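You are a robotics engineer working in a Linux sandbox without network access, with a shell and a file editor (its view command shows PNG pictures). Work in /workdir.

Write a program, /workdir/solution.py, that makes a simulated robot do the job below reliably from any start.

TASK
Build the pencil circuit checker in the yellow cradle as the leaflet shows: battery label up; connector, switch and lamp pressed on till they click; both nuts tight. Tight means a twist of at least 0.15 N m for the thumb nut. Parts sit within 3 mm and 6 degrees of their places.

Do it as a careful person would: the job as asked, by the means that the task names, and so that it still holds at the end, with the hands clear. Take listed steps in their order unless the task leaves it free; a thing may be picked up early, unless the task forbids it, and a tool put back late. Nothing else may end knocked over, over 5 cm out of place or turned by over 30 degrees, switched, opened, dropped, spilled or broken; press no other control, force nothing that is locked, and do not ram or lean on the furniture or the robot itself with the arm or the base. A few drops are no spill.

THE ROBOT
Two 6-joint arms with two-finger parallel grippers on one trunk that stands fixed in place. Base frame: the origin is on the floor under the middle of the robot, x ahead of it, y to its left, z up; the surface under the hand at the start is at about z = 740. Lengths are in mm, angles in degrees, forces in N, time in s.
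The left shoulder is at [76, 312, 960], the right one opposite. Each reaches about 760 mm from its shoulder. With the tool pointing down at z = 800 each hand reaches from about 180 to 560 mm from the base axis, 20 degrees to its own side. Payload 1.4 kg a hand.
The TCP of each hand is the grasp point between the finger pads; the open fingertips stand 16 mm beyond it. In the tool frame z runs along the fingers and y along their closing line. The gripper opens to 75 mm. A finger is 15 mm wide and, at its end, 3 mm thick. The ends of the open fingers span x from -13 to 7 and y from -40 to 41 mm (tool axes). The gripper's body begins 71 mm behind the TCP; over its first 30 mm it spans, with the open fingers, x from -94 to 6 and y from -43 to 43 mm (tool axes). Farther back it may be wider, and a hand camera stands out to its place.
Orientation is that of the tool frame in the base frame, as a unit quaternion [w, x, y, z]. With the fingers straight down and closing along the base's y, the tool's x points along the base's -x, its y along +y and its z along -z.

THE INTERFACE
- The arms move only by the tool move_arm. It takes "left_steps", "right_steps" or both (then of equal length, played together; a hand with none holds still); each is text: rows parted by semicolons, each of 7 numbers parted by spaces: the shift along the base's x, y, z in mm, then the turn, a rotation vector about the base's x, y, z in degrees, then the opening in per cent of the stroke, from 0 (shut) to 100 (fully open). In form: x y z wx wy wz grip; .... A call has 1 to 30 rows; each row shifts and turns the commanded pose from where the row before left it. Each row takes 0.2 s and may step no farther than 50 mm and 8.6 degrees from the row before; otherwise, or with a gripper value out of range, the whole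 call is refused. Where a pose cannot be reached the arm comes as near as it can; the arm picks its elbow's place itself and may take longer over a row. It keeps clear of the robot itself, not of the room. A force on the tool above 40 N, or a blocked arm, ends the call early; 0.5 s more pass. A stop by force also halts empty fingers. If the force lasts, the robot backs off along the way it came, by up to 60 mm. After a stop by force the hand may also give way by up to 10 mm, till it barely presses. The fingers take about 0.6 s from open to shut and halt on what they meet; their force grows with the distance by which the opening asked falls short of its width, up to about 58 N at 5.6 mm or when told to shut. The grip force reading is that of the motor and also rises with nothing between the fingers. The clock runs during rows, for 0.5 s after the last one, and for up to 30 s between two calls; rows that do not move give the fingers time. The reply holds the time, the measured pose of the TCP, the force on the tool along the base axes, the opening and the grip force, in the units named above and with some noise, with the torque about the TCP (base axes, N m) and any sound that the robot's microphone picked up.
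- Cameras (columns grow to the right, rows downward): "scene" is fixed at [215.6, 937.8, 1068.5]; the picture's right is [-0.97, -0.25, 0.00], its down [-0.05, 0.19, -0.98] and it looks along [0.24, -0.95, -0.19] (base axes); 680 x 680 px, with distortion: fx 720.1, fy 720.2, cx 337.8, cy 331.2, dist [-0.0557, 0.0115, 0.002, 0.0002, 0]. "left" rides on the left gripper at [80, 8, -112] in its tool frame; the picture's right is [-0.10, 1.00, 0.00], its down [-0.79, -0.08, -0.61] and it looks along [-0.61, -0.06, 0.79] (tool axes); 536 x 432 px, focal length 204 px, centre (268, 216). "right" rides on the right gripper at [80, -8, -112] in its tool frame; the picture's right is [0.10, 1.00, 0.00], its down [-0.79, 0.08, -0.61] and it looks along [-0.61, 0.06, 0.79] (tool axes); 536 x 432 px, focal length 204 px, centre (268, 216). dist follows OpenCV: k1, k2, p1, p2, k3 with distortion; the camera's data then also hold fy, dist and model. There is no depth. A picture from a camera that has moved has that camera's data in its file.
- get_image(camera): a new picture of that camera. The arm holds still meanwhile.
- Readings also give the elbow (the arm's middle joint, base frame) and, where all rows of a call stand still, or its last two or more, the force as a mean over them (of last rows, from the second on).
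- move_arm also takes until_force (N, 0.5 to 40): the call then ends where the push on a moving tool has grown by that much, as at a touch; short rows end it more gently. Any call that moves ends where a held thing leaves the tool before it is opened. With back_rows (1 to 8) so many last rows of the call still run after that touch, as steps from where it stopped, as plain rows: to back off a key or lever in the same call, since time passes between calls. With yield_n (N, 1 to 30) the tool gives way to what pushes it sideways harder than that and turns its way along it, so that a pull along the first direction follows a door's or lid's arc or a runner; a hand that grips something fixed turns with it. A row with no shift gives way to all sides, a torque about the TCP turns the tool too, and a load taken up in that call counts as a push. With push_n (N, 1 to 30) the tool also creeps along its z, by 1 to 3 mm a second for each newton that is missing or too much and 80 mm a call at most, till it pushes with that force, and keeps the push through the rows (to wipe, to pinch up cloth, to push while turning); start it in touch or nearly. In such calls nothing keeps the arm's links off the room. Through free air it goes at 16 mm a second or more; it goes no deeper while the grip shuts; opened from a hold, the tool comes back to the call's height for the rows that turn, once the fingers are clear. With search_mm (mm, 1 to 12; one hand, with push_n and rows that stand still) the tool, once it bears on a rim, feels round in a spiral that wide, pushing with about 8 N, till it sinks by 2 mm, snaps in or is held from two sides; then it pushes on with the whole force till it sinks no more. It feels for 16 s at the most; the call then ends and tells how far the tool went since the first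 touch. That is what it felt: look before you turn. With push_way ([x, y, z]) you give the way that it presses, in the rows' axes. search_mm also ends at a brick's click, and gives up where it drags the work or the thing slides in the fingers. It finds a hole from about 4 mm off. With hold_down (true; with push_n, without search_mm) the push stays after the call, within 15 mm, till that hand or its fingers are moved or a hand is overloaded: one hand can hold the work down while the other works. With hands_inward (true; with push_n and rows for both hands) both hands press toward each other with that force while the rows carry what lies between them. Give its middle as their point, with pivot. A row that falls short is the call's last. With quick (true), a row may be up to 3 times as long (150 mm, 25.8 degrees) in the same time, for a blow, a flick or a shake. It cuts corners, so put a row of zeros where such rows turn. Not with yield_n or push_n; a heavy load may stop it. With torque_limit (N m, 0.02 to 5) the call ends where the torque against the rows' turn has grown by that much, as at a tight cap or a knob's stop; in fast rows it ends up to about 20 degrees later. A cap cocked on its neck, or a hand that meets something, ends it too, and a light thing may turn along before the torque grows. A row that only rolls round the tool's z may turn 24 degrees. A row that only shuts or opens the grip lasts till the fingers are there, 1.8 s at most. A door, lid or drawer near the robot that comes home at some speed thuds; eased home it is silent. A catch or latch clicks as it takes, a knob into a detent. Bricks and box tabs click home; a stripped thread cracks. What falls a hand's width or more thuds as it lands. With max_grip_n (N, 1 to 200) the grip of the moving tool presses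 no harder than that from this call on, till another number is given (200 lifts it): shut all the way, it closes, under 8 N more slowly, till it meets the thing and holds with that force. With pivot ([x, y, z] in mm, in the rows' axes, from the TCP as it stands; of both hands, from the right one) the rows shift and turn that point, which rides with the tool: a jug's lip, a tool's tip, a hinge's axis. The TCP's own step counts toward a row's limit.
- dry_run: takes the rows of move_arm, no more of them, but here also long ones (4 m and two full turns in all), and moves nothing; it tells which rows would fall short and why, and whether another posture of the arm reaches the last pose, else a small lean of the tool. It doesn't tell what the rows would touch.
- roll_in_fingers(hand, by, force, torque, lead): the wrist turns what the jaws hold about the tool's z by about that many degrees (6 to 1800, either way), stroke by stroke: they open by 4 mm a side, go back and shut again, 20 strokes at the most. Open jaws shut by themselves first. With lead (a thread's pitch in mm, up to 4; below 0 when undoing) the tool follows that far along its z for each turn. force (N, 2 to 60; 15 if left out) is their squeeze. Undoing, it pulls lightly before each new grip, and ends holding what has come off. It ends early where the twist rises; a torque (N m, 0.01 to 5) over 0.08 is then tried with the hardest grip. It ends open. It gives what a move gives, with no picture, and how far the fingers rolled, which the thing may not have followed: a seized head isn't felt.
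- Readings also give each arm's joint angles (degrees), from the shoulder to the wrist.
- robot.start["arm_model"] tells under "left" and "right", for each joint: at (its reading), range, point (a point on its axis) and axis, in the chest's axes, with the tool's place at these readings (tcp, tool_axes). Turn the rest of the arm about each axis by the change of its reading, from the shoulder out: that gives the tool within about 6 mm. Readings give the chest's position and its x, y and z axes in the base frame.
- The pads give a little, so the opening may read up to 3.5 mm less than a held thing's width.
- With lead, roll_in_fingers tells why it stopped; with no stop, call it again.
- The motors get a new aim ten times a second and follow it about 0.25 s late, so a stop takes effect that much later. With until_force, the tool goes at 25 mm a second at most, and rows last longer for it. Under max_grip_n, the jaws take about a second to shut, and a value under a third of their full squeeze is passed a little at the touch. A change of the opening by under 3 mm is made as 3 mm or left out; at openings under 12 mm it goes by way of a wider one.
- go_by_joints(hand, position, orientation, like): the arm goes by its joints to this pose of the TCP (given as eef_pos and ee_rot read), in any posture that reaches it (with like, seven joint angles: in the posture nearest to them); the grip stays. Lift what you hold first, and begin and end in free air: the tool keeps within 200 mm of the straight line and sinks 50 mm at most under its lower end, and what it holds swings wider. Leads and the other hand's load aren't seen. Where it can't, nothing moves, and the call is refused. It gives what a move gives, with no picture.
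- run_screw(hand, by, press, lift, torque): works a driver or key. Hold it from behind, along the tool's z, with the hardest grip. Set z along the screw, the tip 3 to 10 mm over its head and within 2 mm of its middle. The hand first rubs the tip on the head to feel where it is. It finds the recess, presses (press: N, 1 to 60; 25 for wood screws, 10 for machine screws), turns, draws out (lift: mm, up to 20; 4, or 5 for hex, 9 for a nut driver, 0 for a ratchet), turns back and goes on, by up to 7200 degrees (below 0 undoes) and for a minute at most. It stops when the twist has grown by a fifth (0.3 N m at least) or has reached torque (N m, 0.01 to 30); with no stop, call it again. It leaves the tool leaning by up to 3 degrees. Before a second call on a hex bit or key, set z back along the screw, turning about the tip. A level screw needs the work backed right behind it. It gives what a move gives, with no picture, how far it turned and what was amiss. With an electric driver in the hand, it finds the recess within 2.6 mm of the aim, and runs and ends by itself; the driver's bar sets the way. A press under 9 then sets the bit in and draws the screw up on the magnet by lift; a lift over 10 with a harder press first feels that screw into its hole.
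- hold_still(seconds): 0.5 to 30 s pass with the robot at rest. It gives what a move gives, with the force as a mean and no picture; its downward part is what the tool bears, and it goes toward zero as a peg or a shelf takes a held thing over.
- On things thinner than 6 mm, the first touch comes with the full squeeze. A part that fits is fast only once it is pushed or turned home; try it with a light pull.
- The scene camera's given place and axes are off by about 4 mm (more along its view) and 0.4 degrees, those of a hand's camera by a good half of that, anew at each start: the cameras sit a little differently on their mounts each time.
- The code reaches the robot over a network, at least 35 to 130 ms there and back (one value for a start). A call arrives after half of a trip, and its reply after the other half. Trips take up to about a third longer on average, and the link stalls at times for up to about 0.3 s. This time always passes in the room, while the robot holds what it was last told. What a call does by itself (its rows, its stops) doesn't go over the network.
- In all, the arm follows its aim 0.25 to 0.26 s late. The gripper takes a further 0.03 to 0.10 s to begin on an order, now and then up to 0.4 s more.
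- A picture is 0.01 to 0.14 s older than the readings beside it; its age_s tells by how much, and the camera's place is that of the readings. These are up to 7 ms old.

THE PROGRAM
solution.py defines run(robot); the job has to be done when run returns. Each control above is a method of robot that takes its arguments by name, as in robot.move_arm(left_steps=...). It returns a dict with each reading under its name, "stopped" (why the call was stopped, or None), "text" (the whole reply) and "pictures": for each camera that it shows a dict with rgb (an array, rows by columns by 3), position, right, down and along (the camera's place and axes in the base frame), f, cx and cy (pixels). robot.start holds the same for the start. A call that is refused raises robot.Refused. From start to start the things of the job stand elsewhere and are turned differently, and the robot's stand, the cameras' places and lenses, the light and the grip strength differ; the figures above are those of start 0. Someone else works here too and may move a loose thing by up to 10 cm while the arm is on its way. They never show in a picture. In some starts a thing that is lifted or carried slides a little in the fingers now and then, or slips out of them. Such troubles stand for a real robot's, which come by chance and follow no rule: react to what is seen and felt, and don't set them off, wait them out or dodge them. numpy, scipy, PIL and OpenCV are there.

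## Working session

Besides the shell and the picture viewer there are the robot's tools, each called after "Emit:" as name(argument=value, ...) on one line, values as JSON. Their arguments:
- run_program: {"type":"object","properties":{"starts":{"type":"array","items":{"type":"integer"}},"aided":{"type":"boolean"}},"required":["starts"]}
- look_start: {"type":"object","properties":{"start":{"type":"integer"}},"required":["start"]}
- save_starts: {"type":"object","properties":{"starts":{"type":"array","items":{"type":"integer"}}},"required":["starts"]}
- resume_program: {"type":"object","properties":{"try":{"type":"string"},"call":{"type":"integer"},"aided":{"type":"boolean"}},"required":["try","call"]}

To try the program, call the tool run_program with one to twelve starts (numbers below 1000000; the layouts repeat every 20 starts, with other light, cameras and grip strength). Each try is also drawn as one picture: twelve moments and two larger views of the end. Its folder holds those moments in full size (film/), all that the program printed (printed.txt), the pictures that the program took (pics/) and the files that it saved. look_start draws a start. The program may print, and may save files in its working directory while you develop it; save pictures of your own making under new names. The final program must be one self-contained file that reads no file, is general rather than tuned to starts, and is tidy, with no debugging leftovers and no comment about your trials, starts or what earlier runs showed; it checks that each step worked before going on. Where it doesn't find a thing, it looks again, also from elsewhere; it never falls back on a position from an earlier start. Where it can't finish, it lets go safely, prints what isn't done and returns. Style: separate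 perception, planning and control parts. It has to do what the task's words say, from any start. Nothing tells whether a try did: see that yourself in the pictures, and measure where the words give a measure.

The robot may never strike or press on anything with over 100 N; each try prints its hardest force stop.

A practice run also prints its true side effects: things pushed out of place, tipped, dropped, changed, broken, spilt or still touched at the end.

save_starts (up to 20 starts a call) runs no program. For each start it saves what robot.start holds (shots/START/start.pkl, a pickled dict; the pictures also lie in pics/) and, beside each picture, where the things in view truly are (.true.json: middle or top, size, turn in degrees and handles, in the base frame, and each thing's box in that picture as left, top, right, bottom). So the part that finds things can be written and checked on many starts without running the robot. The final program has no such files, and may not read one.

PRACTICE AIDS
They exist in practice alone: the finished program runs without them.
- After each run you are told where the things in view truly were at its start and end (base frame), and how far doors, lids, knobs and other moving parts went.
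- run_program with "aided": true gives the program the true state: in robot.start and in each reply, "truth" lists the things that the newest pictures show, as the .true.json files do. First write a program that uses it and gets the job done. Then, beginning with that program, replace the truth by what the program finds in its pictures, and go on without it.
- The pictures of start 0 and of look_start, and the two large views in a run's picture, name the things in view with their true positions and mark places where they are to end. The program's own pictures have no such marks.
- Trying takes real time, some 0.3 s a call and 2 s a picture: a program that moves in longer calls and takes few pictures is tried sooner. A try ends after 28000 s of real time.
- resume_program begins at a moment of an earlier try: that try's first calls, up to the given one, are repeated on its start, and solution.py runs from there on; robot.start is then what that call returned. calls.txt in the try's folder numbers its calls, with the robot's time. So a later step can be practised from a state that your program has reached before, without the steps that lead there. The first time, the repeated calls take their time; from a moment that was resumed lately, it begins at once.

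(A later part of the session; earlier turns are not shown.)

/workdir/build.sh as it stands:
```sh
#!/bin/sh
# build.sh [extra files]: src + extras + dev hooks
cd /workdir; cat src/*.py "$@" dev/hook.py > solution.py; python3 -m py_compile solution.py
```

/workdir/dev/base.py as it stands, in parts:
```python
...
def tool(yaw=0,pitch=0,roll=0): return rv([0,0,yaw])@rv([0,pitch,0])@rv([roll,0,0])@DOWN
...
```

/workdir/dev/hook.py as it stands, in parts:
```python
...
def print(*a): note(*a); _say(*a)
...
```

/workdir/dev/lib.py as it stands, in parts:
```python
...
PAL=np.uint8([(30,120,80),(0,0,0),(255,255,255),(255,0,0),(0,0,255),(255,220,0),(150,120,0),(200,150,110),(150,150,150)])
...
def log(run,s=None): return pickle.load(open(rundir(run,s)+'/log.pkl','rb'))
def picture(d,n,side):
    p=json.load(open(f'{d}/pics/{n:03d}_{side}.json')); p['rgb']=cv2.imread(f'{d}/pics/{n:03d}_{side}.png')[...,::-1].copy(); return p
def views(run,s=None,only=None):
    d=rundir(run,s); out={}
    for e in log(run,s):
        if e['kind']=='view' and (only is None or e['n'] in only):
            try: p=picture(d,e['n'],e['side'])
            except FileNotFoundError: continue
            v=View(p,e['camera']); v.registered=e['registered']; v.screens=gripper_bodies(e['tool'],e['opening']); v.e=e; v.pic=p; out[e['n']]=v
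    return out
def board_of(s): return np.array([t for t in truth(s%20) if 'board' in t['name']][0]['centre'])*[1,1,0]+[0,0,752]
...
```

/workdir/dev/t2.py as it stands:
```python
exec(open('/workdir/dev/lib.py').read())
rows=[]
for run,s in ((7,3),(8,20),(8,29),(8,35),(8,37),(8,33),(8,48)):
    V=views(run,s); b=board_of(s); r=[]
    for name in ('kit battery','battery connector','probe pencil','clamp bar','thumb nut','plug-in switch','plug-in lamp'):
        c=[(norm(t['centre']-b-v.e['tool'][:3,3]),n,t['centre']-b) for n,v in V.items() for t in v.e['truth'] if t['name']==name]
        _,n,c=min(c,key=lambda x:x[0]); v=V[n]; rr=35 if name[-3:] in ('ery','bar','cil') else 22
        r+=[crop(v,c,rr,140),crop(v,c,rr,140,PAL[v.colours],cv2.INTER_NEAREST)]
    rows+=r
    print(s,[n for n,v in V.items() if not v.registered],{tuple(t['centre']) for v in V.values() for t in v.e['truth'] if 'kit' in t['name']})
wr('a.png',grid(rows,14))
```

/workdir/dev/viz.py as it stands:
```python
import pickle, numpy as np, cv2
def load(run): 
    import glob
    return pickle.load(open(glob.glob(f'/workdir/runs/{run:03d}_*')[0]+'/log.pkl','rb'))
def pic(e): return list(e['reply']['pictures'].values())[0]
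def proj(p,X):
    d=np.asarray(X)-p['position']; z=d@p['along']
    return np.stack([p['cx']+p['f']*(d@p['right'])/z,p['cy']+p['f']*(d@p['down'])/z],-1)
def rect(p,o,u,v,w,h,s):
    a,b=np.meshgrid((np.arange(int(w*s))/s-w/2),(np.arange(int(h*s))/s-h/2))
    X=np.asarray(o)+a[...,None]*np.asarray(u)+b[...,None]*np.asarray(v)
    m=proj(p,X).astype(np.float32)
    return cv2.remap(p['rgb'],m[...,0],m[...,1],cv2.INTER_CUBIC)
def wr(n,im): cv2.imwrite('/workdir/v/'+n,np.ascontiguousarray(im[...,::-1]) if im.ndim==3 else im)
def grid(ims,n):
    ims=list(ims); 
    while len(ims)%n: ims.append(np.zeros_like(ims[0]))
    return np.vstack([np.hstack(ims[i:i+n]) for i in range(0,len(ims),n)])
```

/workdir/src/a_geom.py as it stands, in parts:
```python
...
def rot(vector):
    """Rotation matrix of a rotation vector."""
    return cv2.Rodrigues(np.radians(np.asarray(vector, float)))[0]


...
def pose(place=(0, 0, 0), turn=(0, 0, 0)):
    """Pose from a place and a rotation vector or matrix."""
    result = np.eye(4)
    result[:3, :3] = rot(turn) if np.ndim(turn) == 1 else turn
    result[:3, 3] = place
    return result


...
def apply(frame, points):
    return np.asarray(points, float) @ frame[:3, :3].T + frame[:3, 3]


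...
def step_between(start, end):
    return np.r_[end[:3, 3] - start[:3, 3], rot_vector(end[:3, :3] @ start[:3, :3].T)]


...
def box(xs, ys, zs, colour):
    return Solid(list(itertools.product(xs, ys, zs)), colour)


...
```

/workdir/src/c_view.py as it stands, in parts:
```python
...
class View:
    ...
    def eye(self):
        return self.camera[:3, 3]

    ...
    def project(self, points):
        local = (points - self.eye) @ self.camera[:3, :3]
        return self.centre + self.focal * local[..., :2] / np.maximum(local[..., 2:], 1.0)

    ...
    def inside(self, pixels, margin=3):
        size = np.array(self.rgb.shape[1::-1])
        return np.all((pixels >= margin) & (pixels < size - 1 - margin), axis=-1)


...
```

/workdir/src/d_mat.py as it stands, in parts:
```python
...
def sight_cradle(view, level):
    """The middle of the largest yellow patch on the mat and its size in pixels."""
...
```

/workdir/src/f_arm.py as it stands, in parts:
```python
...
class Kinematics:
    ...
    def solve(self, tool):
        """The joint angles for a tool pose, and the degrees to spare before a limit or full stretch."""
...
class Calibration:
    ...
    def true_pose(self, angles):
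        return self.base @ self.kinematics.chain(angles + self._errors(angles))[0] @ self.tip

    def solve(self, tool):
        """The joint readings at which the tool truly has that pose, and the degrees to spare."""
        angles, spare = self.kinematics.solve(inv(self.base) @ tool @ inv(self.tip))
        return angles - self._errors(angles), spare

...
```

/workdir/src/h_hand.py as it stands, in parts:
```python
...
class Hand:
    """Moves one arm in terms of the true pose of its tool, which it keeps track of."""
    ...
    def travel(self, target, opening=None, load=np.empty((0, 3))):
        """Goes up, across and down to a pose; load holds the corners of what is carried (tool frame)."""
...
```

View /workdir/v/a.png

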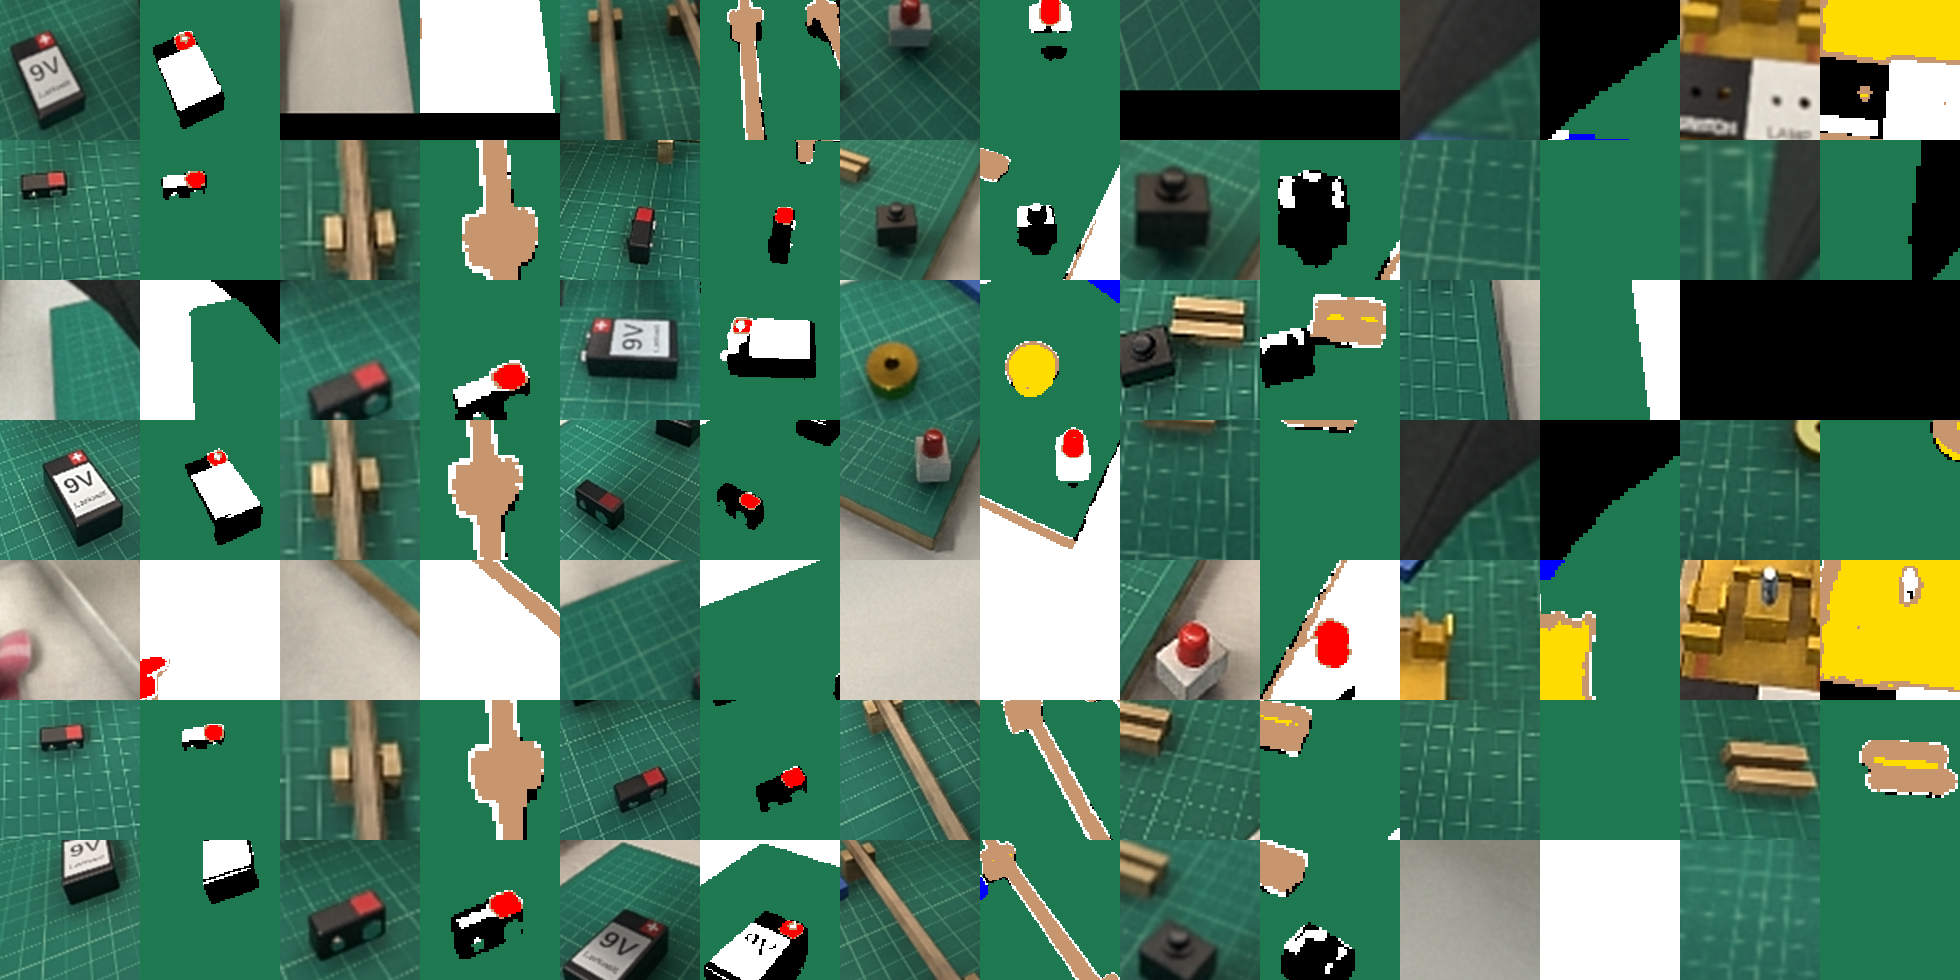

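```bash
cd /workdir; ls runs/007_start3/pics | grep png | tr '\n' ' '; head -8 runs/007_start3/calls.txt; python3 -c "
exec(open('/workdir/dev/lib.py').read())
print([(e['n'],e['side'][0]) for e in log(7) if e['kind']=='view'])
V=views(7)
for n,v in list(V.items())[:14]: print(n,v.eye,v.told[:3,3]-board_of(3),v.e['tool'][:3,3],len(v.e['truth']))
"
```

```text
000_left.png 000_right.png 000_scene.png 001_left.png 003_right.png 007_left.png 009_left.png 011_left.png 014_left.png 016_left.png 019_left.png 021_left.png 024_left.png 026_left.png 029_left.png 031_left.png 034_left.png 036_left.png 039_left.png 043_right.png 046_right.png 048_right.png 050_right.png 053_right.png 056_right.png 058_right.png 061_right.png 063_right.png 066_right.png 068_right.png 071_right.png 073_right.png 076_right.png 078_right.png 1 0.3 s get_image
2 1.9 s move_arm
3 2.1 s get_image
4 4.8 s move_arm
5 9.0 s move_arm
6 9.0 s get_image
7 11.5 s move_arm
8 11.5 s get_image
[(1, 'l'), (3, 'r'), (6, 'l'), (8, 'l'), (10, 'l'), (12, 'l'), (14, 'l'), (16, 'l'), (18, 'l'), (20, 'l'), (22, 'l'), (24, 'l'), (26, 'l'), (28, 'l'), (30, 'l'), (32, 'l'), (35, 'r'), (37, 'r'), (39, 'r'), (41, 'r'), (43, 'r'), (45, 'r'), (47, 'r'), (49, 'r'), (51, 'r'), (53, 'r'), (55, 'r'), (57, 'r'), (59, 'r'), (61, 'r'), (63, 'r')]
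1 [-282.41  512.31  325.97] [-264.9  516.9  328.9] [-204.33  507.8   215.06] 16
3 [-261.81 -157.23  325.65] [-251.6 -165.9  330.6] [-172.42 -154.51  217.95] 16
14 [-36.31 284.31 179.57] [-142.3  194.4  146.4] [ 48.75 248.08  80.24] 16
16 [-38.04 179.19 136.01] [-37.7 286.  180.3] [ 44.44 256.88  61.32] 16
24 [-112.39   67.54  131.09] [-115.4  177.9  146.3] [-10.7  126.98  63.7 ] 16
26 [-53.56 133.21 150.57] [-113.  169.  152.] [54.17 88.81 81.  ] 14
43 [ -73.98 -344.55  149.53] [-146.   -14.7  214.4] [   5.52 -265.76   65.46] 16
53 [-133.78 -135.83  140.91] [ -59.7 -344.9  150. ] [-18.23 -90.54  76.15] 16
61 [-124.61  -39.02  165.55] [-240.9 -234.4  143.4] [-24.54   4.06  77.64] 16
63 [-108.11  -72.4   147.99] [-247.9 -136.   135. ] [-19.79  -4.81  62.97] 16
```

```bash
cd /workdir; python3 - <<'EOF'
s=open('dev/lib.py').read()
s=s.replace("def picture(d,n,side):\n","""def picture(d,n,side):
    if n:
        calls=[int(l.split()[0]) for l in open(d+'/calls.txt') if 'get_image' in l]
        files=sorted(int(f.split('/')[-1].split('_')[0]) for f in glob.glob(d+'/pics/*.png'))
        n=files[calls.index(n)-len(calls)]
""")
open('dev/lib.py','w').write(s)
EOF
python3 dev/t2.py
```

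```text
3 [] {(463.0, 126.0, 761.0), (524.0, 160.0, 761.0)}
20 [] {(574.0, 310.0, 761.0)}
29 [] {(424.0, 260.0, 761.0)}
35 [] {(474.0, 210.0, 761.0)}
37 [26, 28] {(424.0, 210.0, 761.0)}
33 [49] {(374.0, 310.0, 761.0)}
48 [] {(424.0, 210.0, 761.0)}
```

View /workdir/v/a.png

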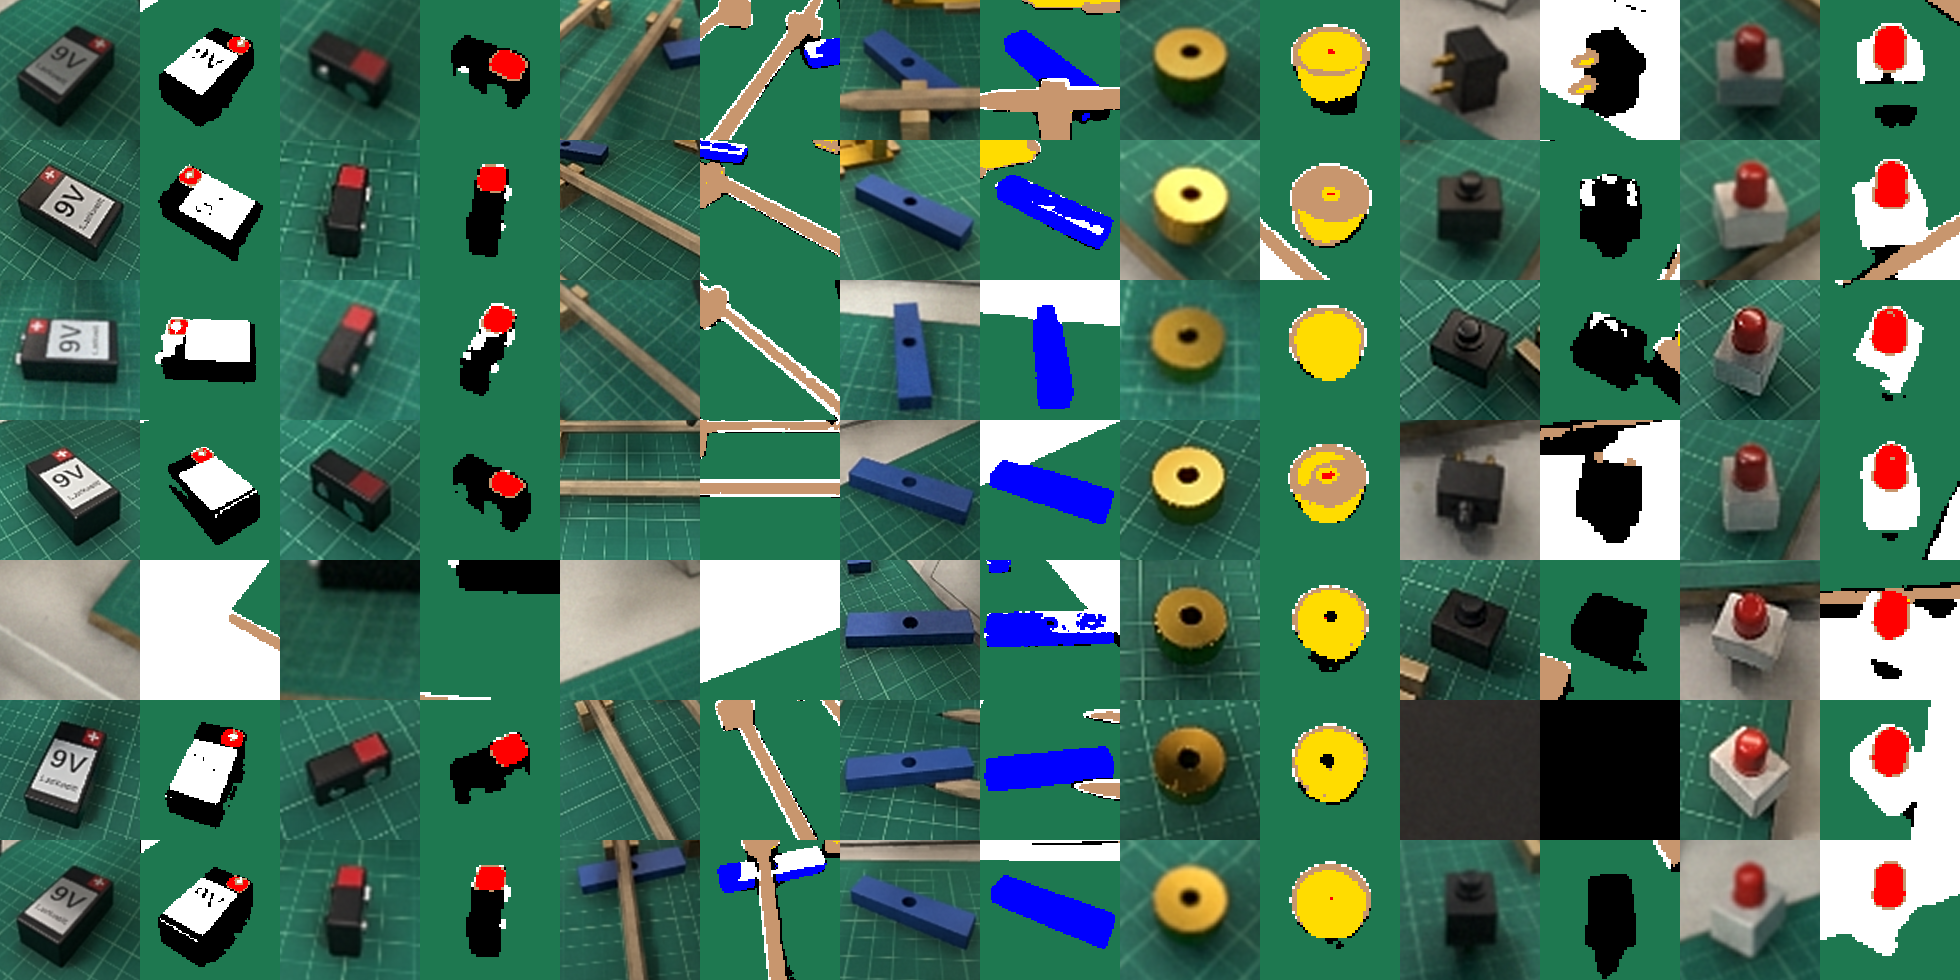

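```bash
cd /workdir; grep pred runs/008_start37/trace.txt | head -16; grep -B3 -A3 NOT runs/008_start33/trace.txt | cut -c1-330; python3 -c "
exec(open('/workdir/dev/lib.py').read())
V=views(8,37)
for n,v in list(V.items())[:8]: print(n,v.eye,v.told[:3,3]-board_of(37),sight_cradle(v,0))
W=views(8,33)
wr('a.png',grid([np.uint8(x)[::-1,::-1] for x in (V[1].rgb,PAL[V[1].colours],W[49].rgb,PAL[W[49].colours])],2))
"
```

```text
pred err [  9.41 -18.52   1.38  -3.44   2.39  -0.38] miss [  9.78 -18.41   4.29  -3.74   1.45  -0.99]
pred err [-10.91 -20.33  -4.27  -0.58   1.38  -0.37] miss [-10.33 -20.34  -5.1   -0.66   1.96   0.4 ]
pred err [-19.04  35.54  -5.29   9.01   0.71   0.64] miss [-12.45  48.23  -2.25   9.42  -0.19   1.25]
pred err [  7.14  11.26 -14.16  -4.64   4.69   0.73] miss [14.7  -1.   -4.65 -6.5   2.9   0.92]
pred err [ 14.8  -10.03  -3.89   3.47  -1.3    0.87] miss [  7.75 -15.49 -10.05   5.46  -0.83  -0.54]
pred err [ 3.82 22.34  2.24 -2.43 -5.03  1.86] miss [-8.65 25.44 -8.09 -4.81 -2.4   2.31]
pred err [-24.23   8.96   0.24   0.25   1.55   0.2 ] miss [-39.02  -5.31  -9.29   2.07   4.05  -0.76]
pred err [18.91 19.07 -4.7   3.86  1.69 -0.22] miss [34.23 13.19 -5.32  3.55 -0.75 -0.68]
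pred err [ 2.65 11.68 -3.41  4.83 -1.73  1.19] miss [-13.38  -1.23 -12.02   3.56   0.43   1.17]
pred err [-22.89  11.91   0.68   5.08   0.48   0.02] miss [-25.74   1.2   -0.3    1.84   1.78  -0.35]
pred err [-0.36  0.67  0.45 -0.04  0.03 -0.1 ] miss [12.75  1.14 -5.1  -2.8  -1.03  0.09]
pred err [-0.53  0.14  0.68 -0.05  0.03 -0.  ] miss [ 1.53  0.61  2.28  0.13 -0.14 -0.34]
pred err [-12.67  13.83  -2.8    4.03   0.23   0.84] miss [-11.52  16.95 -10.21   4.55   0.21   1.63]
pred err [14.29 -2.83 -8.6  -1.28 -0.78  1.54] miss [ 22.35 -12.48  -7.64  -3.61  -0.88   1.55]
pred err [ 9.1  -3.21  3.8  -0.66 -0.12 -0.07] miss [11.09 -3.13  4.75 -0.37 -0.38  0.68]
pred err [ 2.1   0.58 -0.58 -0.09  0.14  0.04] miss [ 1.92  0.71 -1.51 -0.65  0.45 -0.39]
  #46 t=72/100 r 9 [-24.9  64.3 -12.7   0.6 -15.7   8.2] g75  F [1.2, -0.4, -0.1] T [-0.02, 0.01, 0.0] w 75.1 0.0 {'right hand out of reach, approached as far as the arm can': "row 2 (row 2: the arm would meet the robot's body; short by 5.0 mm and 1.0 degrees)"}
pred err [ 0.02  0.1   0.08  0.07  0.13 -0.02] miss [ 25.92 -66.97  11.66  -0.79  15.57  -7.79]
  #48 t=75/104 r 12 [-27.1  69.7 -27.8  -4.3 -16.2 -16.8] g75  F [0.3, -0.9, 1.6] T [-0.02, 0.0, 0.02] w 75.1 0.0 
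  NOT REGISTERED 49
pred err [ 0.23  0.05 -0.11  0.01  0.11 -0.03] miss [0.45 0.06 1.86 0.08 0.31 1.1 ]
  #50 t=77/107 r 8 [11.6 41.5 14.3  0.3  3.5 24.4] g75  F [-0.78, -0.55, 0.08] T [-0.03, -0.01, -0.02] w 75.1 0.0 
pred err [-0.15 -0.79  0.22  0.27  0.21  0.08] miss [ 0.99 -2.59 -1.38  0.26 -0.37 -0.51]
1 [-183.03  487.61  358.33] [-182.6  494.2  356.8] (array([-16.82,   6.25,   8.  ]), np.int64(1808))
3 [-155.83 -142.48  352.92] [-169.1 -137.3  350.5] (array([-28.05,   1.24,   8.  ]), np.int64(1549))
6 [-139.78  123.18  218.53] [  8.3 221.8 214.1] (array([-154.03,  -92.41,    8.  ]), np.int64(8096))
8 [-159.11  238.19  210.57] [-59.5 339.5 206.6] (array([-56.43, -77.94,   8.  ]), np.int64(864))
10 [-74.54 332.39 151.85] [ 28.7 433.7 153.7] (None, 0)
12 [  4.29 355.06 146.81] [108.5 450.9 146.8] (array([-124.03,  -89.41,    8.  ]), np.int64(1384))
14 [-147.43  265.68  147.62] [-43.3 363.9 148.8] (array([-59.18, -90.18,   8.  ]), np.int64(1242))
16 [-91.28 411.33 103.62] [ 14.2 457.9 107.9] (array([-57.31, -37.85,   8.  ]), np.int64(151))
```

View /workdir/v/a.png

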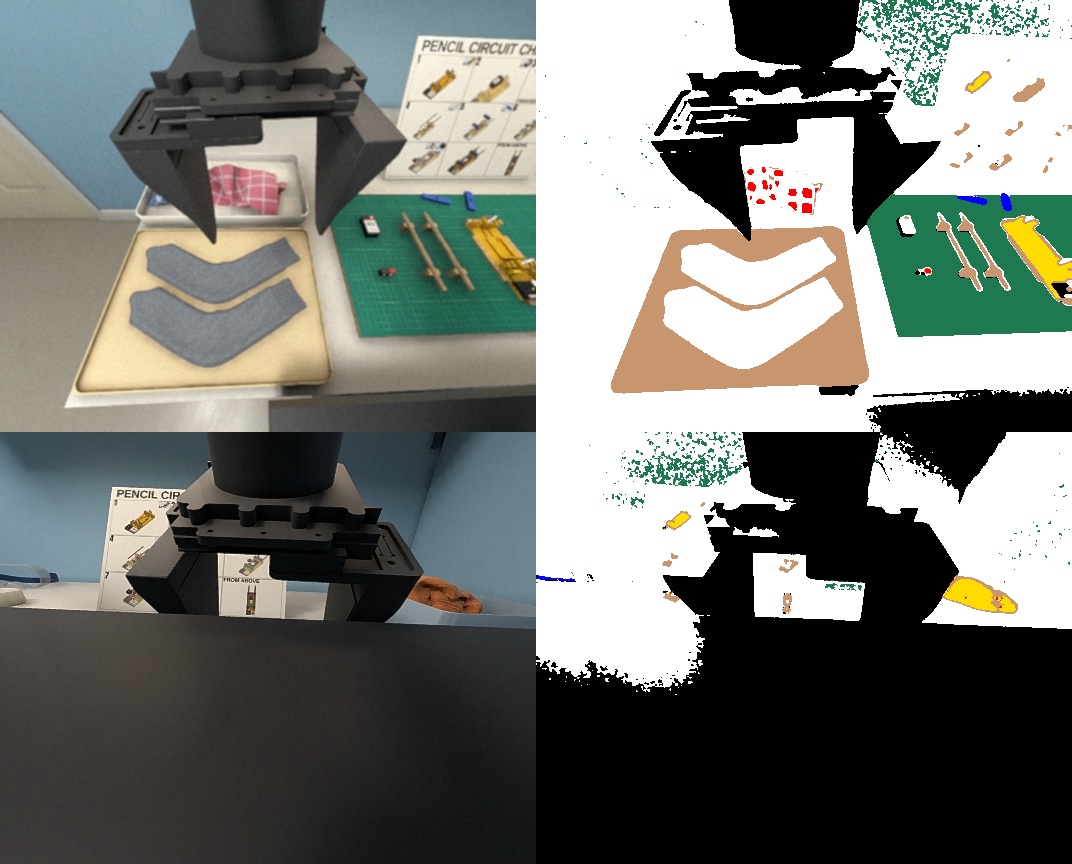

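```bash
cd /workdir; cat > dev/t3.py <<'EOF'
exec(open('/workdir/dev/lib.py').read())
W=views(8,33); b=board_of(33)
xs=np.arange(100,200,1.); zs=np.arange(800,930,1.); S=0
for n,v in W.items():
    if v.eye[0]+b[0]>200: continue
    print(n,v.eye+b,v.told[:3,3],v.e['tool'][:3,3]+b,v.e['tool'][:3,2])
    I=cv2.GaussianBlur(np.log(v.rgb.mean(2)+20),(0,0),1); G=np.hypot(cv2.Sobel(I,-1,1,0),cv2.Sobel(I,-1,0,1))
    P=np.stack(np.meshgrid(xs,v.eye[1]+b[1]+np.arange(-20,21,4),zs,indexing='ij'),-1)-b
    p=v.project(P); ok=v.inside(p); p=np.clip(p,0,[535,431]).round().astype(int)
    S=S+np.sqrt(np.quantile(G[p[...,1],p[...,0]]*ok,.2,axis=1))
for k in np.argsort(-S.ravel())[:6]: i,j=np.unravel_index(k,S.shape); print(xs[i],zs[j],S[i,j])
EOF
python3 dev/t3.py; grep -h -A1 "meet" runs/008*/trace.txt | cut -c1-330
```

```text
3 [ 185.34  -45.38 1079.34] [ 192.1  -42.6 1081.7] [269.96 -29.55 967.54] [ 0.03  0.02 -1.  ]
6 [178.31  62.79 966.72] [174.3  64.7 967. ] [256.67  58.65 852.79] [-0.01  0.01 -1.  ]
8 [177.2  183.74 962.02] [174.  187.1 961.4] [256.96 179.29 849.09] [ 0.  0. -1.]
10 [176.51 310.71 964.85] [173.6 315.5 964. ] [256.79 305.06 852.34] [ 0.01 -0.01 -1.  ]
16 [192.6  344.67 930.57] [192.1 348.  930.4] [279.7  310.24 828.76] [ 0.13 -0.04 -0.99]
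18 [193.57 344.01 915.22] [192.9 347.4 915. ] [281.57 307.83 814.81] [ 0.14 -0.05 -0.99]
34 [187.17  -1.95 882.23] [180.1  -1.8 884.2] [292.08  58.82 815.61] [ 0.37  0.24 -0.9 ]
37 [178.17  42.01 964.51] [182.9  45.8 967.6] [259.5   52.53 849.68] [ 0.    0.01 -1.  ]
39 [174.39 -76.91 966.23] [180.1 -73.2 968.3] [255.25 -70.08 850.79] [-0.01 -0.01 -1.  ]
41 [ 174.31 -203.03  967.71] [ 179.7 -198.4  969. ] [ 255.82 -194.34  852.86] [ 0. -0. -1.]
43 [ 139.9  -269.99  936.54] [ 143.3 -264.8  937.8] [ 239.89 -236.26  842.86] [ 0.2   0.1  -0.97]
45 [ 139.31 -272.13  935.12] [ 142.4 -267.   936.5] [ 238.91 -236.67  841.67] [ 0.2   0.1  -0.97]
47 [ 139.29 -272.19  935.12] [ 142.3 -267.   936.5] [ 238.88 -236.72  841.66] [ 0.2   0.1  -0.97]
49 [  84.58 -163.18  880.57] [  90.7 -160.7  882. ] [ 209.97 -164.04  815.86] [ 0.46 -0.03 -0.89]
51 [ 111.73 -173.9   899.38] [ 114.2 -169.8  900.4] [ 223.52 -124.83  828.62] [ 0.39  0.14 -0.91]
53 [ 141.52 -109.91  926.78] [ 149.8 -106.7  927.6] [ 225.16 -128.6   814.68] [ 0.03 -0.01 -1.  ]
173.0 825.0 10.160304
173.0 826.0 9.862701
173.0 824.0 9.795628
173.0 827.0 9.617033
172.0 828.0 9.026445
173.0 828.0 8.911536
  #33 t=52/69 l 9 [ -0.8   9.4 -14.   -1.9  -2.  -28.1] g75  F [0.2, -1.7, -0.1] T [0.03, 0.03, 0.06] w 74.9 0.0 {'left hand out of reach, approached as far as the arm can': "row 4 (row 4: the arm would meet the robot's body; short by 1.0 mm and 3.0 degrees)"}
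pred err [-0.54  0.34  0.4   0.14 -0.04 -0.17] miss [ 1.22 -5.02 12.89  0.94  0.73 17.72]
--
  #42 t=69/96 r 10 [-30.5 -74.4 -25.7   5.7 -24.4  18.8] g75  F [-0.1, 0.4, -0.1] T [-0.03, 0.02, -0.06] w 75.1 0.0 {'right hand out of reach, approached as far as the arm can': "row 5 (row 5: the arm would meet the robot's body; short by 6.0 mm and 2.0 degrees)"}
pred err [-0.36  0.37  0.42  0.07  0.18  0.03] miss [12.91 33.96 12.86 -0.02 12.33 -8.71]
  #44 t=70/98 r 12 [ -8.1 -17.5 -29.9   5.5 -11.5  40.2] g75  F [1.2, -0.2, 0.2] T [0.0, 0.01, -0.01] w 75.1 0.1 {'right hand out of reach, approached as far as the arm can': "row 3 (row 3: the arm would meet the robot's body; short by 3.0 mm and 4.0 degrees)"}
pred err [ 0.02  0.3  -0.03  0.06  0.16  0.01] miss [  5.08  17.04  27.67  -2.94  11.52 -39.68]
  #46 t=72/100 r 9 [-24.9  64.3 -12.7   0.6 -15.7   8.2] g75  F [1.2, -0.4, -0.1] T [-0.02, 0.01, 0.0] w 75.1 0.0 {'right hand out of reach, approached as far as the arm can': "row 2 (row 2: the arm would meet the robot's body; short by 5.0 mm and 1.0 degrees)"}
pred err [ 0.02  0.1   0.08  0.07  0.13 -0.02] miss [ 25.92 -66.97  11.66  -0.79  15.57  -7.79]
```

View /workdir/runs/008_start33/film.png

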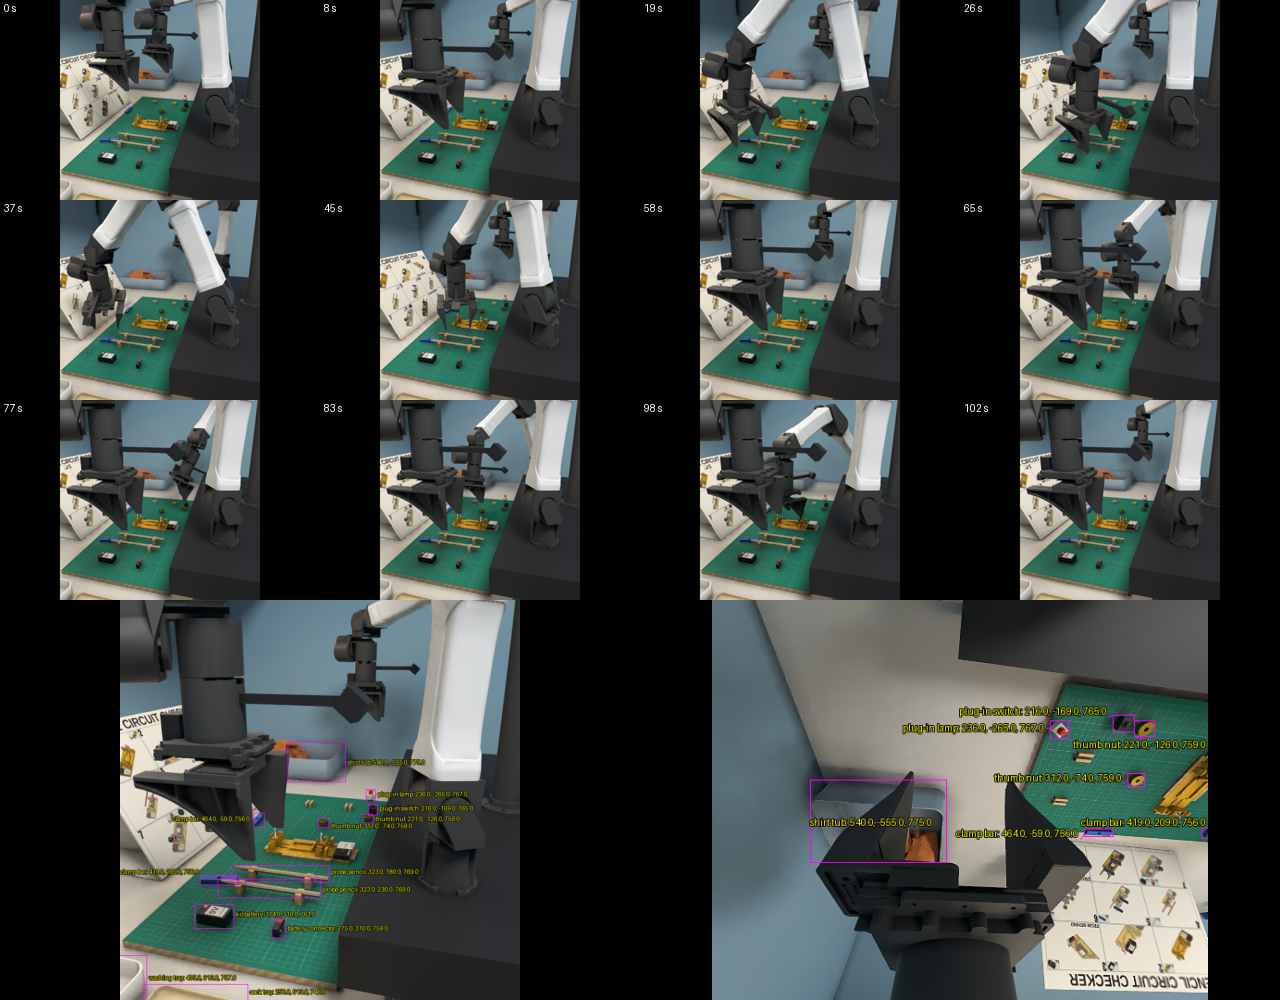

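```bash
cd /workdir; cat > dev/exp_dry.py <<'EOF'
DOWN=np.diag([-1.,1,-1])
def tool_at(p,yaw=0,pitch=0): return pose(p,rot((0,0,yaw))@rot((0,-pitch,0))@DOWN)
def run(robot):
    rng=np.random.default_rng(0); out=[]
    hands={s:Hand(robot,s) for s in ('left','right')}
    hands['right'].travel(tool_at((240,-420,208)))
    h=hands['left']; h.travel(tool_at((380,150,100)))
    shown=0; t0=_time.time()
    while len(out)<330:
        T=tool_at((rng.uniform(190,560),rng.uniform(-120,360),rng.uniform(20,80)),rng.uniform(-170,130),rng.uniform(-40,55))
        q,sp=h.calibration.solve(T)
        if sp<0: continue
        path=[pose(h.tool[:3,3]+s*(T[:3,3]-h.tool[:3,3]),h.calibration.true_pose(h.angles+s*(q-h.angles))[:3,:3]) for s in (.25,.5,.75,1)]
        st=[step_between(a,b) for a,b in zip([h.tool]+path,path)]
        r=robot.r.dry_run(left_steps='; '.join(' '.join('%.3f'%x for x in s)+' 100' for s in st))
        out.append((T,q,sp,r['text']))
        if len(out)<3 or ('meet' in r['text'] and shown<1): print({k:v for k,v in r.items()}); shown+='meet' in r['text']
    print(_time.time()-t0); _pk.dump(out,open('dry.pkl','wb'))
EOF
./build.sh dev/exp_dry.py
```

```text
(no output)
```

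Emit:
run_program(starts=[33], aided=true)

```text
start 33: the program ran to its end; ended at 43 s after 332 calls; force stops 0; side effects: none; picture: runs/009_start33/film.png
truly, at the start (base frame, mm): kit battery middle [374.0, 310.0, 761.0], turned -90.0 degrees; probe pencil middle [323.0, 230.0, 769.0], turned 0.0 degrees; probe pencil middle [323.0, 180.0, 769.0], turned 0.0 degrees; clamp bar middle [464.0, -59.0, 756.0], turned -88.0 degrees; clamp bar middle [419.0, 209.0, 756.0], turned -164.0 degrees; battery connector middle [275.0, 310.0, 759.0], turned -90.0 degrees; thumb nut middle [312.0, -74.0, 759.0], turned 168.0 degrees; thumb nut middle [221.0, -126.0, 759.0], turned -2.0 degrees; plug-in switch middle [216.0, -169.0, 765.0], turned -179.0 degrees; plug-in lamp middle [236.0, -265.0, 767.0], turned 57.0 degrees; checker cradle middle [303.0, 55.0, 773.0], turned -90.0 degrees; green work board middle [325.0, 55.0, 755.0], turned -90.0 degrees; circuit checker leaflet middle [616.0, 5.0, 873.0], turned -92.0 degrees; pink wiping cloth middle [476.0, 559.0, 766.0], its own corners [[510.0, 471.0, 753.0], [499.0, 541.0, 745.0], [441.0, 681.0, 786.0], [514.0, 499.0, 777.0]], 24% lying open; grey school sock middle [296.0, 614.0, 748.0], its own corners (two of the hem, then the upper outer ends) [[331.0, 756.0, 749.0], [230.0, 620.0, 749.0], [306.0, 462.0, 750.0], [355.0, 490.0, 751.0]], the middle of its top edge [300.0, 642.0, 745.0], 100% lying open; grey school sock middle [212.0, 614.0, 748.0], its own corners (two of the hem, then the upper outer ends) [[247.0, 756.0, 749.0], [146.0, 620.0, 749.0], [222.0, 462.0, 750.0], [271.0, 490.0, 751.0]], the middle of its top edge [216.0, 642.0, 745.0], 100% lying open
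truly, at the end (base frame, mm): kit battery middle [374.0, 310.0, 761.0], turned -90.0 degrees; probe pencil middle [323.0, 230.0, 769.0], turned 0.0 degrees; probe pencil middle [323.0, 180.0, 769.0], turned 0.0 degrees; clamp bar middle [464.0, -59.0, 756.0], turned -88.0 degrees; clamp bar middle [419.0, 209.0, 756.0], turned -164.0 degrees; battery connector middle [275.0, 310.0, 759.0], turned -90.0 degrees; thumb nut middle [312.0, -74.0, 759.0], turned 168.0 degrees; thumb nut middle [221.0, -126.0, 759.0], turned -2.0 degrees; plug-in switch middle [216.0, -169.0, 765.0], turned -179.0 degrees; plug-in lamp middle [236.0, -265.0, 767.0], turned 57.0 degrees; green work board middle [325.0, 55.0, 755.0], turned -90.0 degrees; checker cradle middle [303.0, 55.0, 773.0], turned -90.0 degrees; circuit checker leaflet middle [616.0, 5.0, 873.0], turned -92.0 degrees; shirt tub middle [540.0, -555.0, 775.0], turned 0.0 degrees; orange t-shirt middle [559.0, -541.0, 779.0], its own corners (two of the hem, then the upper outer ends) [[619.0, -517.0, 745.0], [568.0, -564.0, 745.0], [451.0, -530.0, 745.0], [535.0, -502.0, 745.0]], the middle of its top edge [543.0, -519.0, 820.0], 17% lying open; pink wiping cloth middle [476.0, 559.0, 766.0], its own corners [[510.0, 471.0, 753.0], [499.0, 541.0, 745.0], [441.0, 681.0, 786.0], [514.0, 499.0, 777.0]], 24% lying open
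, 'size': [7.0, 8.0, 172.0], 'yaw': 0.0, 'tilt': 90, 'foot_top_z': [766.0, 773.0]}, {'name': 'probe pencil', 'centre': [323.0, 180.0, 769.0], 'size': [7.0, 8.0, 172.0], 'yaw': 0.0, 'tilt': 90, 'foot_top_z': [766.0, 773.0]}, {'name': 'clamp bar', 'centre': [464.0, -59.0, 756.0], 'size': [62.0, 14.0, 9.0], 'yaw': -88.0, 'tilt': 0, 'foot_top_z': [752.0, 761.0]}, {'name': 'clamp bar', 'centre': [419.0, 209.0, 756.0], 'size': [62.0, 14.0, 9.0], 'yaw': -164.0, 'tilt': 0, 'foot_top_z': [752.0, 761.0]}, {'name': 'battery connector', 'centre': [275.0, 310.0, 759.0], 'size': [26.0, 14.0, 10.0], 'yaw': -90.0, 'tilt': 90, 'foot_top_z': [752.0, 766.0]}, {'name': 'thumb nut', 'centre': [312.0, -74.0, 759.0], 'size': [22.0, 22.0, 14.0], 'yaw': 168.0, 'tilt': 0, 'foot_top_z': [752.0, 766.0]}, {'name': 'thumb nut', 'centre': [221.0, -126.0, 759.0], 'size': [22.0, 22.0, 14.0], 'yaw': -2.0, 'tilt': 0, 'foot_top_z': [752.0, 766.0]}, {'name': 'plug-in switch', 'centre': [216.0, -169.0, 765.0], 'size': [20.0, 16.0, 26.0], 'yaw': -179.0, 'tilt': 0, 'foot_top_z': [752.0, 778.0]}, {'name': 'plug-in lamp', 'centre': [236.0, -265.0, 767.0], 'size': [20.0, 16.0, 31.0], 'yaw': 57.0, 'tilt': 0, 'foot_top_z': [752.0, 783.0]}, {'name': 'green work board', 'centre': [325.0, 55.0, 755.0], 'size': [660.0, 300.0, 30.0], 'yaw': -90.0, 'tilt': 0, 'foot_top_z': [740.0, 770.0]}, {'name': 'checker cradle', 'centre': [303.0, 55.0, 773.0], 'size': [60.0, 163.0, 42.0], 'yaw': -90.0, 'tilt': 0, 'foot_top_z': [752.0, 794.0]}, {'name': 'circuit checker leaflet', 'centre': [616.0, 5.0, 873.0], 'size': [420.0, 193.0, 265.0], 'yaw': -92.0, 'tilt': 0, 'foot_top_z': [740.0, 1005.0]}, {'name': 'shirt tub', 'centre': [540.0, -555.0, 775.0], 'size': [310.0, 240.0, 70.0], 'yaw': 0.0, 'tilt': 0, 'foot_top_z': [740.0, 810.0]},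 {'name': 'orange t-shirt', 'centre': [559.0, -541.0, 779.0], 'corners': [[435.0, -552.0, 747.0], [529.0, -656.0, 747.0], [645.0, -490.0, 803.0], [561.0, -444.0, 775.0]], 'top_z': 846.0, 'own_corners': [[619.0, -517.0, 745.0], [568.0, -564.0, 745.0], [451.0, -530.0, 745.0], [535.0, -502.0, 745.0]], 'lies_open': 0.17, 'neck': [543.0, -519.0, 820.0]}, {'name': 'pink wiping cloth', 'centre': [476.0, 559.0, 766.0], 'corners': [[409.0, 500.0, 747.0], [510.0, 471.0, 753.0], [496.0, 652.0, 804.0], [441.0, 681.0, 786.0]], 'top_z': 826.0, 'own_corners': [[510.0, 471.0, 753.0], [499.0, 541.0, 745.0], [441.0, 681.0, 786.0], [514.0, 499.0, 777.0]], 'lies_open': 0.24}], 'pictures': {}}
90.06933045387268
```

```bash
cd /workdir; cut -c1-520 runs/009_start33/printed.txt; cat > dev/t4.py <<'EOF'
exec(open('/workdir/dev/lib.py').read())
import re
D=pickle.load(open('runs/009_start33/dry.pkl','rb'))
plat=box((-200,173),(-420,420),(700,825),0)
for T,q,sp,t in D:
    c=apply(T,[88,8,-123])+[0,0,752]; d=np.hypot(max(c[0]-173,0),max(c[2]-825,0)); s=np.hypot(c[0]-60,c[1]-300)
    bad='short' in t
    if bad or d<40 or s<100: print('BAD' if bad else 'ok ',q.round(0),'cam',c.round(0),'plat %.0f sh %.0f'%(d,s),re.sub(r'\s+',' ',t)[-150:][:70] if bad and 'meet' not in t else '')
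EOF
python3 dev/t4.py | sort
```

```text
{'stopped': None, 'text': 'every row is in reach', 'every row is in reach': '', 'truth': [{'name': 'kit battery', 'centre': [374.0, 310.0, 761.0], 'size': [26.0, 18.0, 49.0], 'yaw': -90.0, 'tilt': 90, 'foot_top_z': [752.0, 769.0]}, {'name': 'probe pencil', 'centre': [323.0, 230.0, 769.0], 'size': [7.0, 8.0, 172.0], 'yaw': 0.0, 'tilt': 90, 'foot_top_z': [766.0, 773.0]}, {'name': 'probe pencil', 'centre': [323.0, 180.0, 769.0], 'size': [7.0, 8.0, 172.0], 'yaw': 0.0, 'tilt': 90, 'foot_top_z': [766.0, 773.0]}, {'name':
{'stopped': None, 'text': 'every row is in reach', 'every row is in reach': '', 'truth': [{'name': 'kit battery', 'centre': [374.0, 310.0, 761.0], 'size': [26.0, 18.0, 49.0], 'yaw': -90.0, 'tilt': 90, 'foot_top_z': [752.0, 769.0]}, {'name': 'probe pencil', 'centre': [323.0, 230.0, 769.0], 'size': [7.0, 8.0, 172.0], 'yaw': 0.0, 'tilt': 90, 'foot_top_z': [766.0, 773.0]}, {'name': 'probe pencil', 'centre': [323.0, 180.0, 769.0], 'size': [7.0, 8.0, 172.0], 'yaw': 0.0, 'tilt': 90, 'foot_top_z': [766.0, 773.0]}, {'name':
{'stopped': None, 'text': "left hand would fall short: row 4 (row 4: the arm would meet the robot's body; short by 8.0 mm and 1.0 degrees; no clear posture reaches the last pose from here; it does with the tool turned by [-6.0, 14.0, 0.0] degrees about the base axes)", 'left hand would fall short': "row 4 (row 4: the arm would meet the robot's body; short by 8.0 mm and 1.0 degrees; no clear posture reaches the last pose from here; it does with the tool turned by [-6.0, 14.0, 0.0] degrees about the base axes)", 'tru
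90.06933045387268
BAD [  0. -30. 174.  -9. 101.  11.] cam [133. 291. 848.] plat 23 sh 74 
BAD [  15.    0.  153.   30.   76. -103.] cam [295. 354. 883.] plat 135 sh 241 
BAD [  31.   -6.  155.   33.   84. -114.] cam [310. 280. 912.] plat 162 sh 251 
BAD [  48.   19.  131.   35.   56. -100.] cam [319. 136. 843.] plat 147 sh 306 
BAD [  55.   13.  137.   34.   82. -114.] cam [326. 113. 898.] plat 170 sh 325 
BAD [  8. -24. 166.  23.  81. -30.] cam [107. 360. 893.] plat 68 sh 76 
BAD [ -41.    2.  151.   43.   53. -116.] cam [173. 487. 844.] plat 19 sh 218 
BAD [ -8.   0. 155.   8.  87.  -9.] cam [144. 337. 876.] plat 51 sh 92 
BAD [ 14. -35. 172.  18.  56. -50.] cam [154. 342. 852.] plat 27 sh 103 
BAD [ 33. -19. 159.  30. 105.  56.] cam [ 80. 180. 905.] plat 80 sh 121 
BAD [ 40. -22. 162.  29. 113.  65.] cam [ 71. 173. 886.] plat 61 sh 127 
BAD [ 41.  19. 142.  46. 119. -43.] cam [228. 291. 979.] plat 164 sh 168 
BAD [ 52. -16. 172.   2. 119.  50.] cam [ 57. 200. 834.] plat 9 sh 100 
BAD [ 55.  18. 125.  18.  53. -60.] cam [288.  95. 864.] plat 122 sh 307 
BAD [ 56.  12. 135.  10.  75. -30.] cam [229. 161. 880.] plat 78 sh 219 
BAD [ 58.  24. 142.  20. 114. -78.] cam [293. 187. 921.] plat 154 sh 259 
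BAD [ 59.  14. 146. -20.  71. -21.] cam [204. 133. 829.] plat 31 sh 221 
BAD [ 60.  14. 135.  19. 109.  60.] cam [ 90.  68. 873.] plat 48 sh 234 
BAD [ 63.  14. 142.  35. 126. 107.] cam [ 98.  53. 829.] plat 4 sh 249 
BAD [ 65.  17. 137. -14.  91.   2.] cam [162.  95. 842.] plat 17 sh 228 
BAD [ 66.   5. 154. -27.  91.   1.] cam [141. 133. 840.] plat 15 sh 186 
BAD [ 66.  24. 127.   4.  88.  -4.] cam [168.  97. 852.] plat 27 sh 230 
BAD [ 67.  10. 143. -11. 112.  25.] cam [116.  90. 850.] plat 25 sh 218 
BAD [ 67.  13. 159. -45. 103.   9.] cam [130. 122. 807.] plat 0 sh 191 
BAD [ 70.  34.  98.  49. 108.  95.] cam [  86. -103.  901.] plat 76 sh 404 
BAD [ 70.  44.  87.  58.  93. -19.] cam [208.  45. 941.] plat 121 sh 295 
BAD [ 70.  58.  66.  72.  98. -26.] cam [244.   7. 941.] plat 136 sh 346 
BAD [ 71.  18. 131.  14. 133.  65.] cam [ 95.  22. 839.] plat 14 sh 281 
BAD [ 71.  40.  88.  57. 104. 109.] cam [  96. -156.  910.] plat 85 sh 457 
BAD [ 71.  56.  61.  67.  94. -38.] cam [268. -28. 942.] plat 151 sh 389 
BAD [ 72.  -4. 155.  38. 113. -68.] cam [224. 222. 980.] plat 163 sh 182 
BAD [ 74.  37. 100.  52. 116. 110.] cam [  79. -111.  859.] plat 34 sh 411 
BAD [ 79.  54.  84.  62. 110. -43.] cam [227.  -2. 927.] plat 115 sh 345 
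BAD [ 81.  26. 157.  10. 126. -69.] cam [206. 185. 924.] plat 104 sh 186 
BAD [ 81.  42. 103.  63. 118. -41.] cam [201.  49. 975.] plat 153 sh 288 
BAD [-19. -10. 161.  22.  81. -50.] cam [108. 421. 892.] plat 67 sh 130 
BAD [-27. -20. 163.  11.  61. -46.] cam [131. 412. 865.] plat 40 sh 132 
BAD [-31. -14. 169.  -1.  44. -55.] cam [154. 410. 825.] plat 0 sh 145 
BAD [-45.  18. 141.  40.  75.  37.] cam [196. 319. 947.] plat 125 sh 137 
ok  [ -5.   4. 151.  15.  91.   7.] cam [145. 300. 888.] plat 63 sh 85 
ok  [ 10.  -9. 170. -16. 132.  43.] cam [180. 246. 819.] plat 7 sh 132 
ok  [ 38.   4. 143.  21. 135.  73.] cam [199. 121. 853.] plat 38 sh 227 
ok  [ 43.   5. 149. -18.  93.   3.] cam [202. 174. 852.] plat 40 sh 190 
ok  [ 49.  10. 149. -29. 102.  10.] cam [194. 134. 833.] plat 22 sh 213 
ok  [ 55.  20. 122.  18. 128.  60.] cam [184.  20. 859.] plat 36 sh 306 
```

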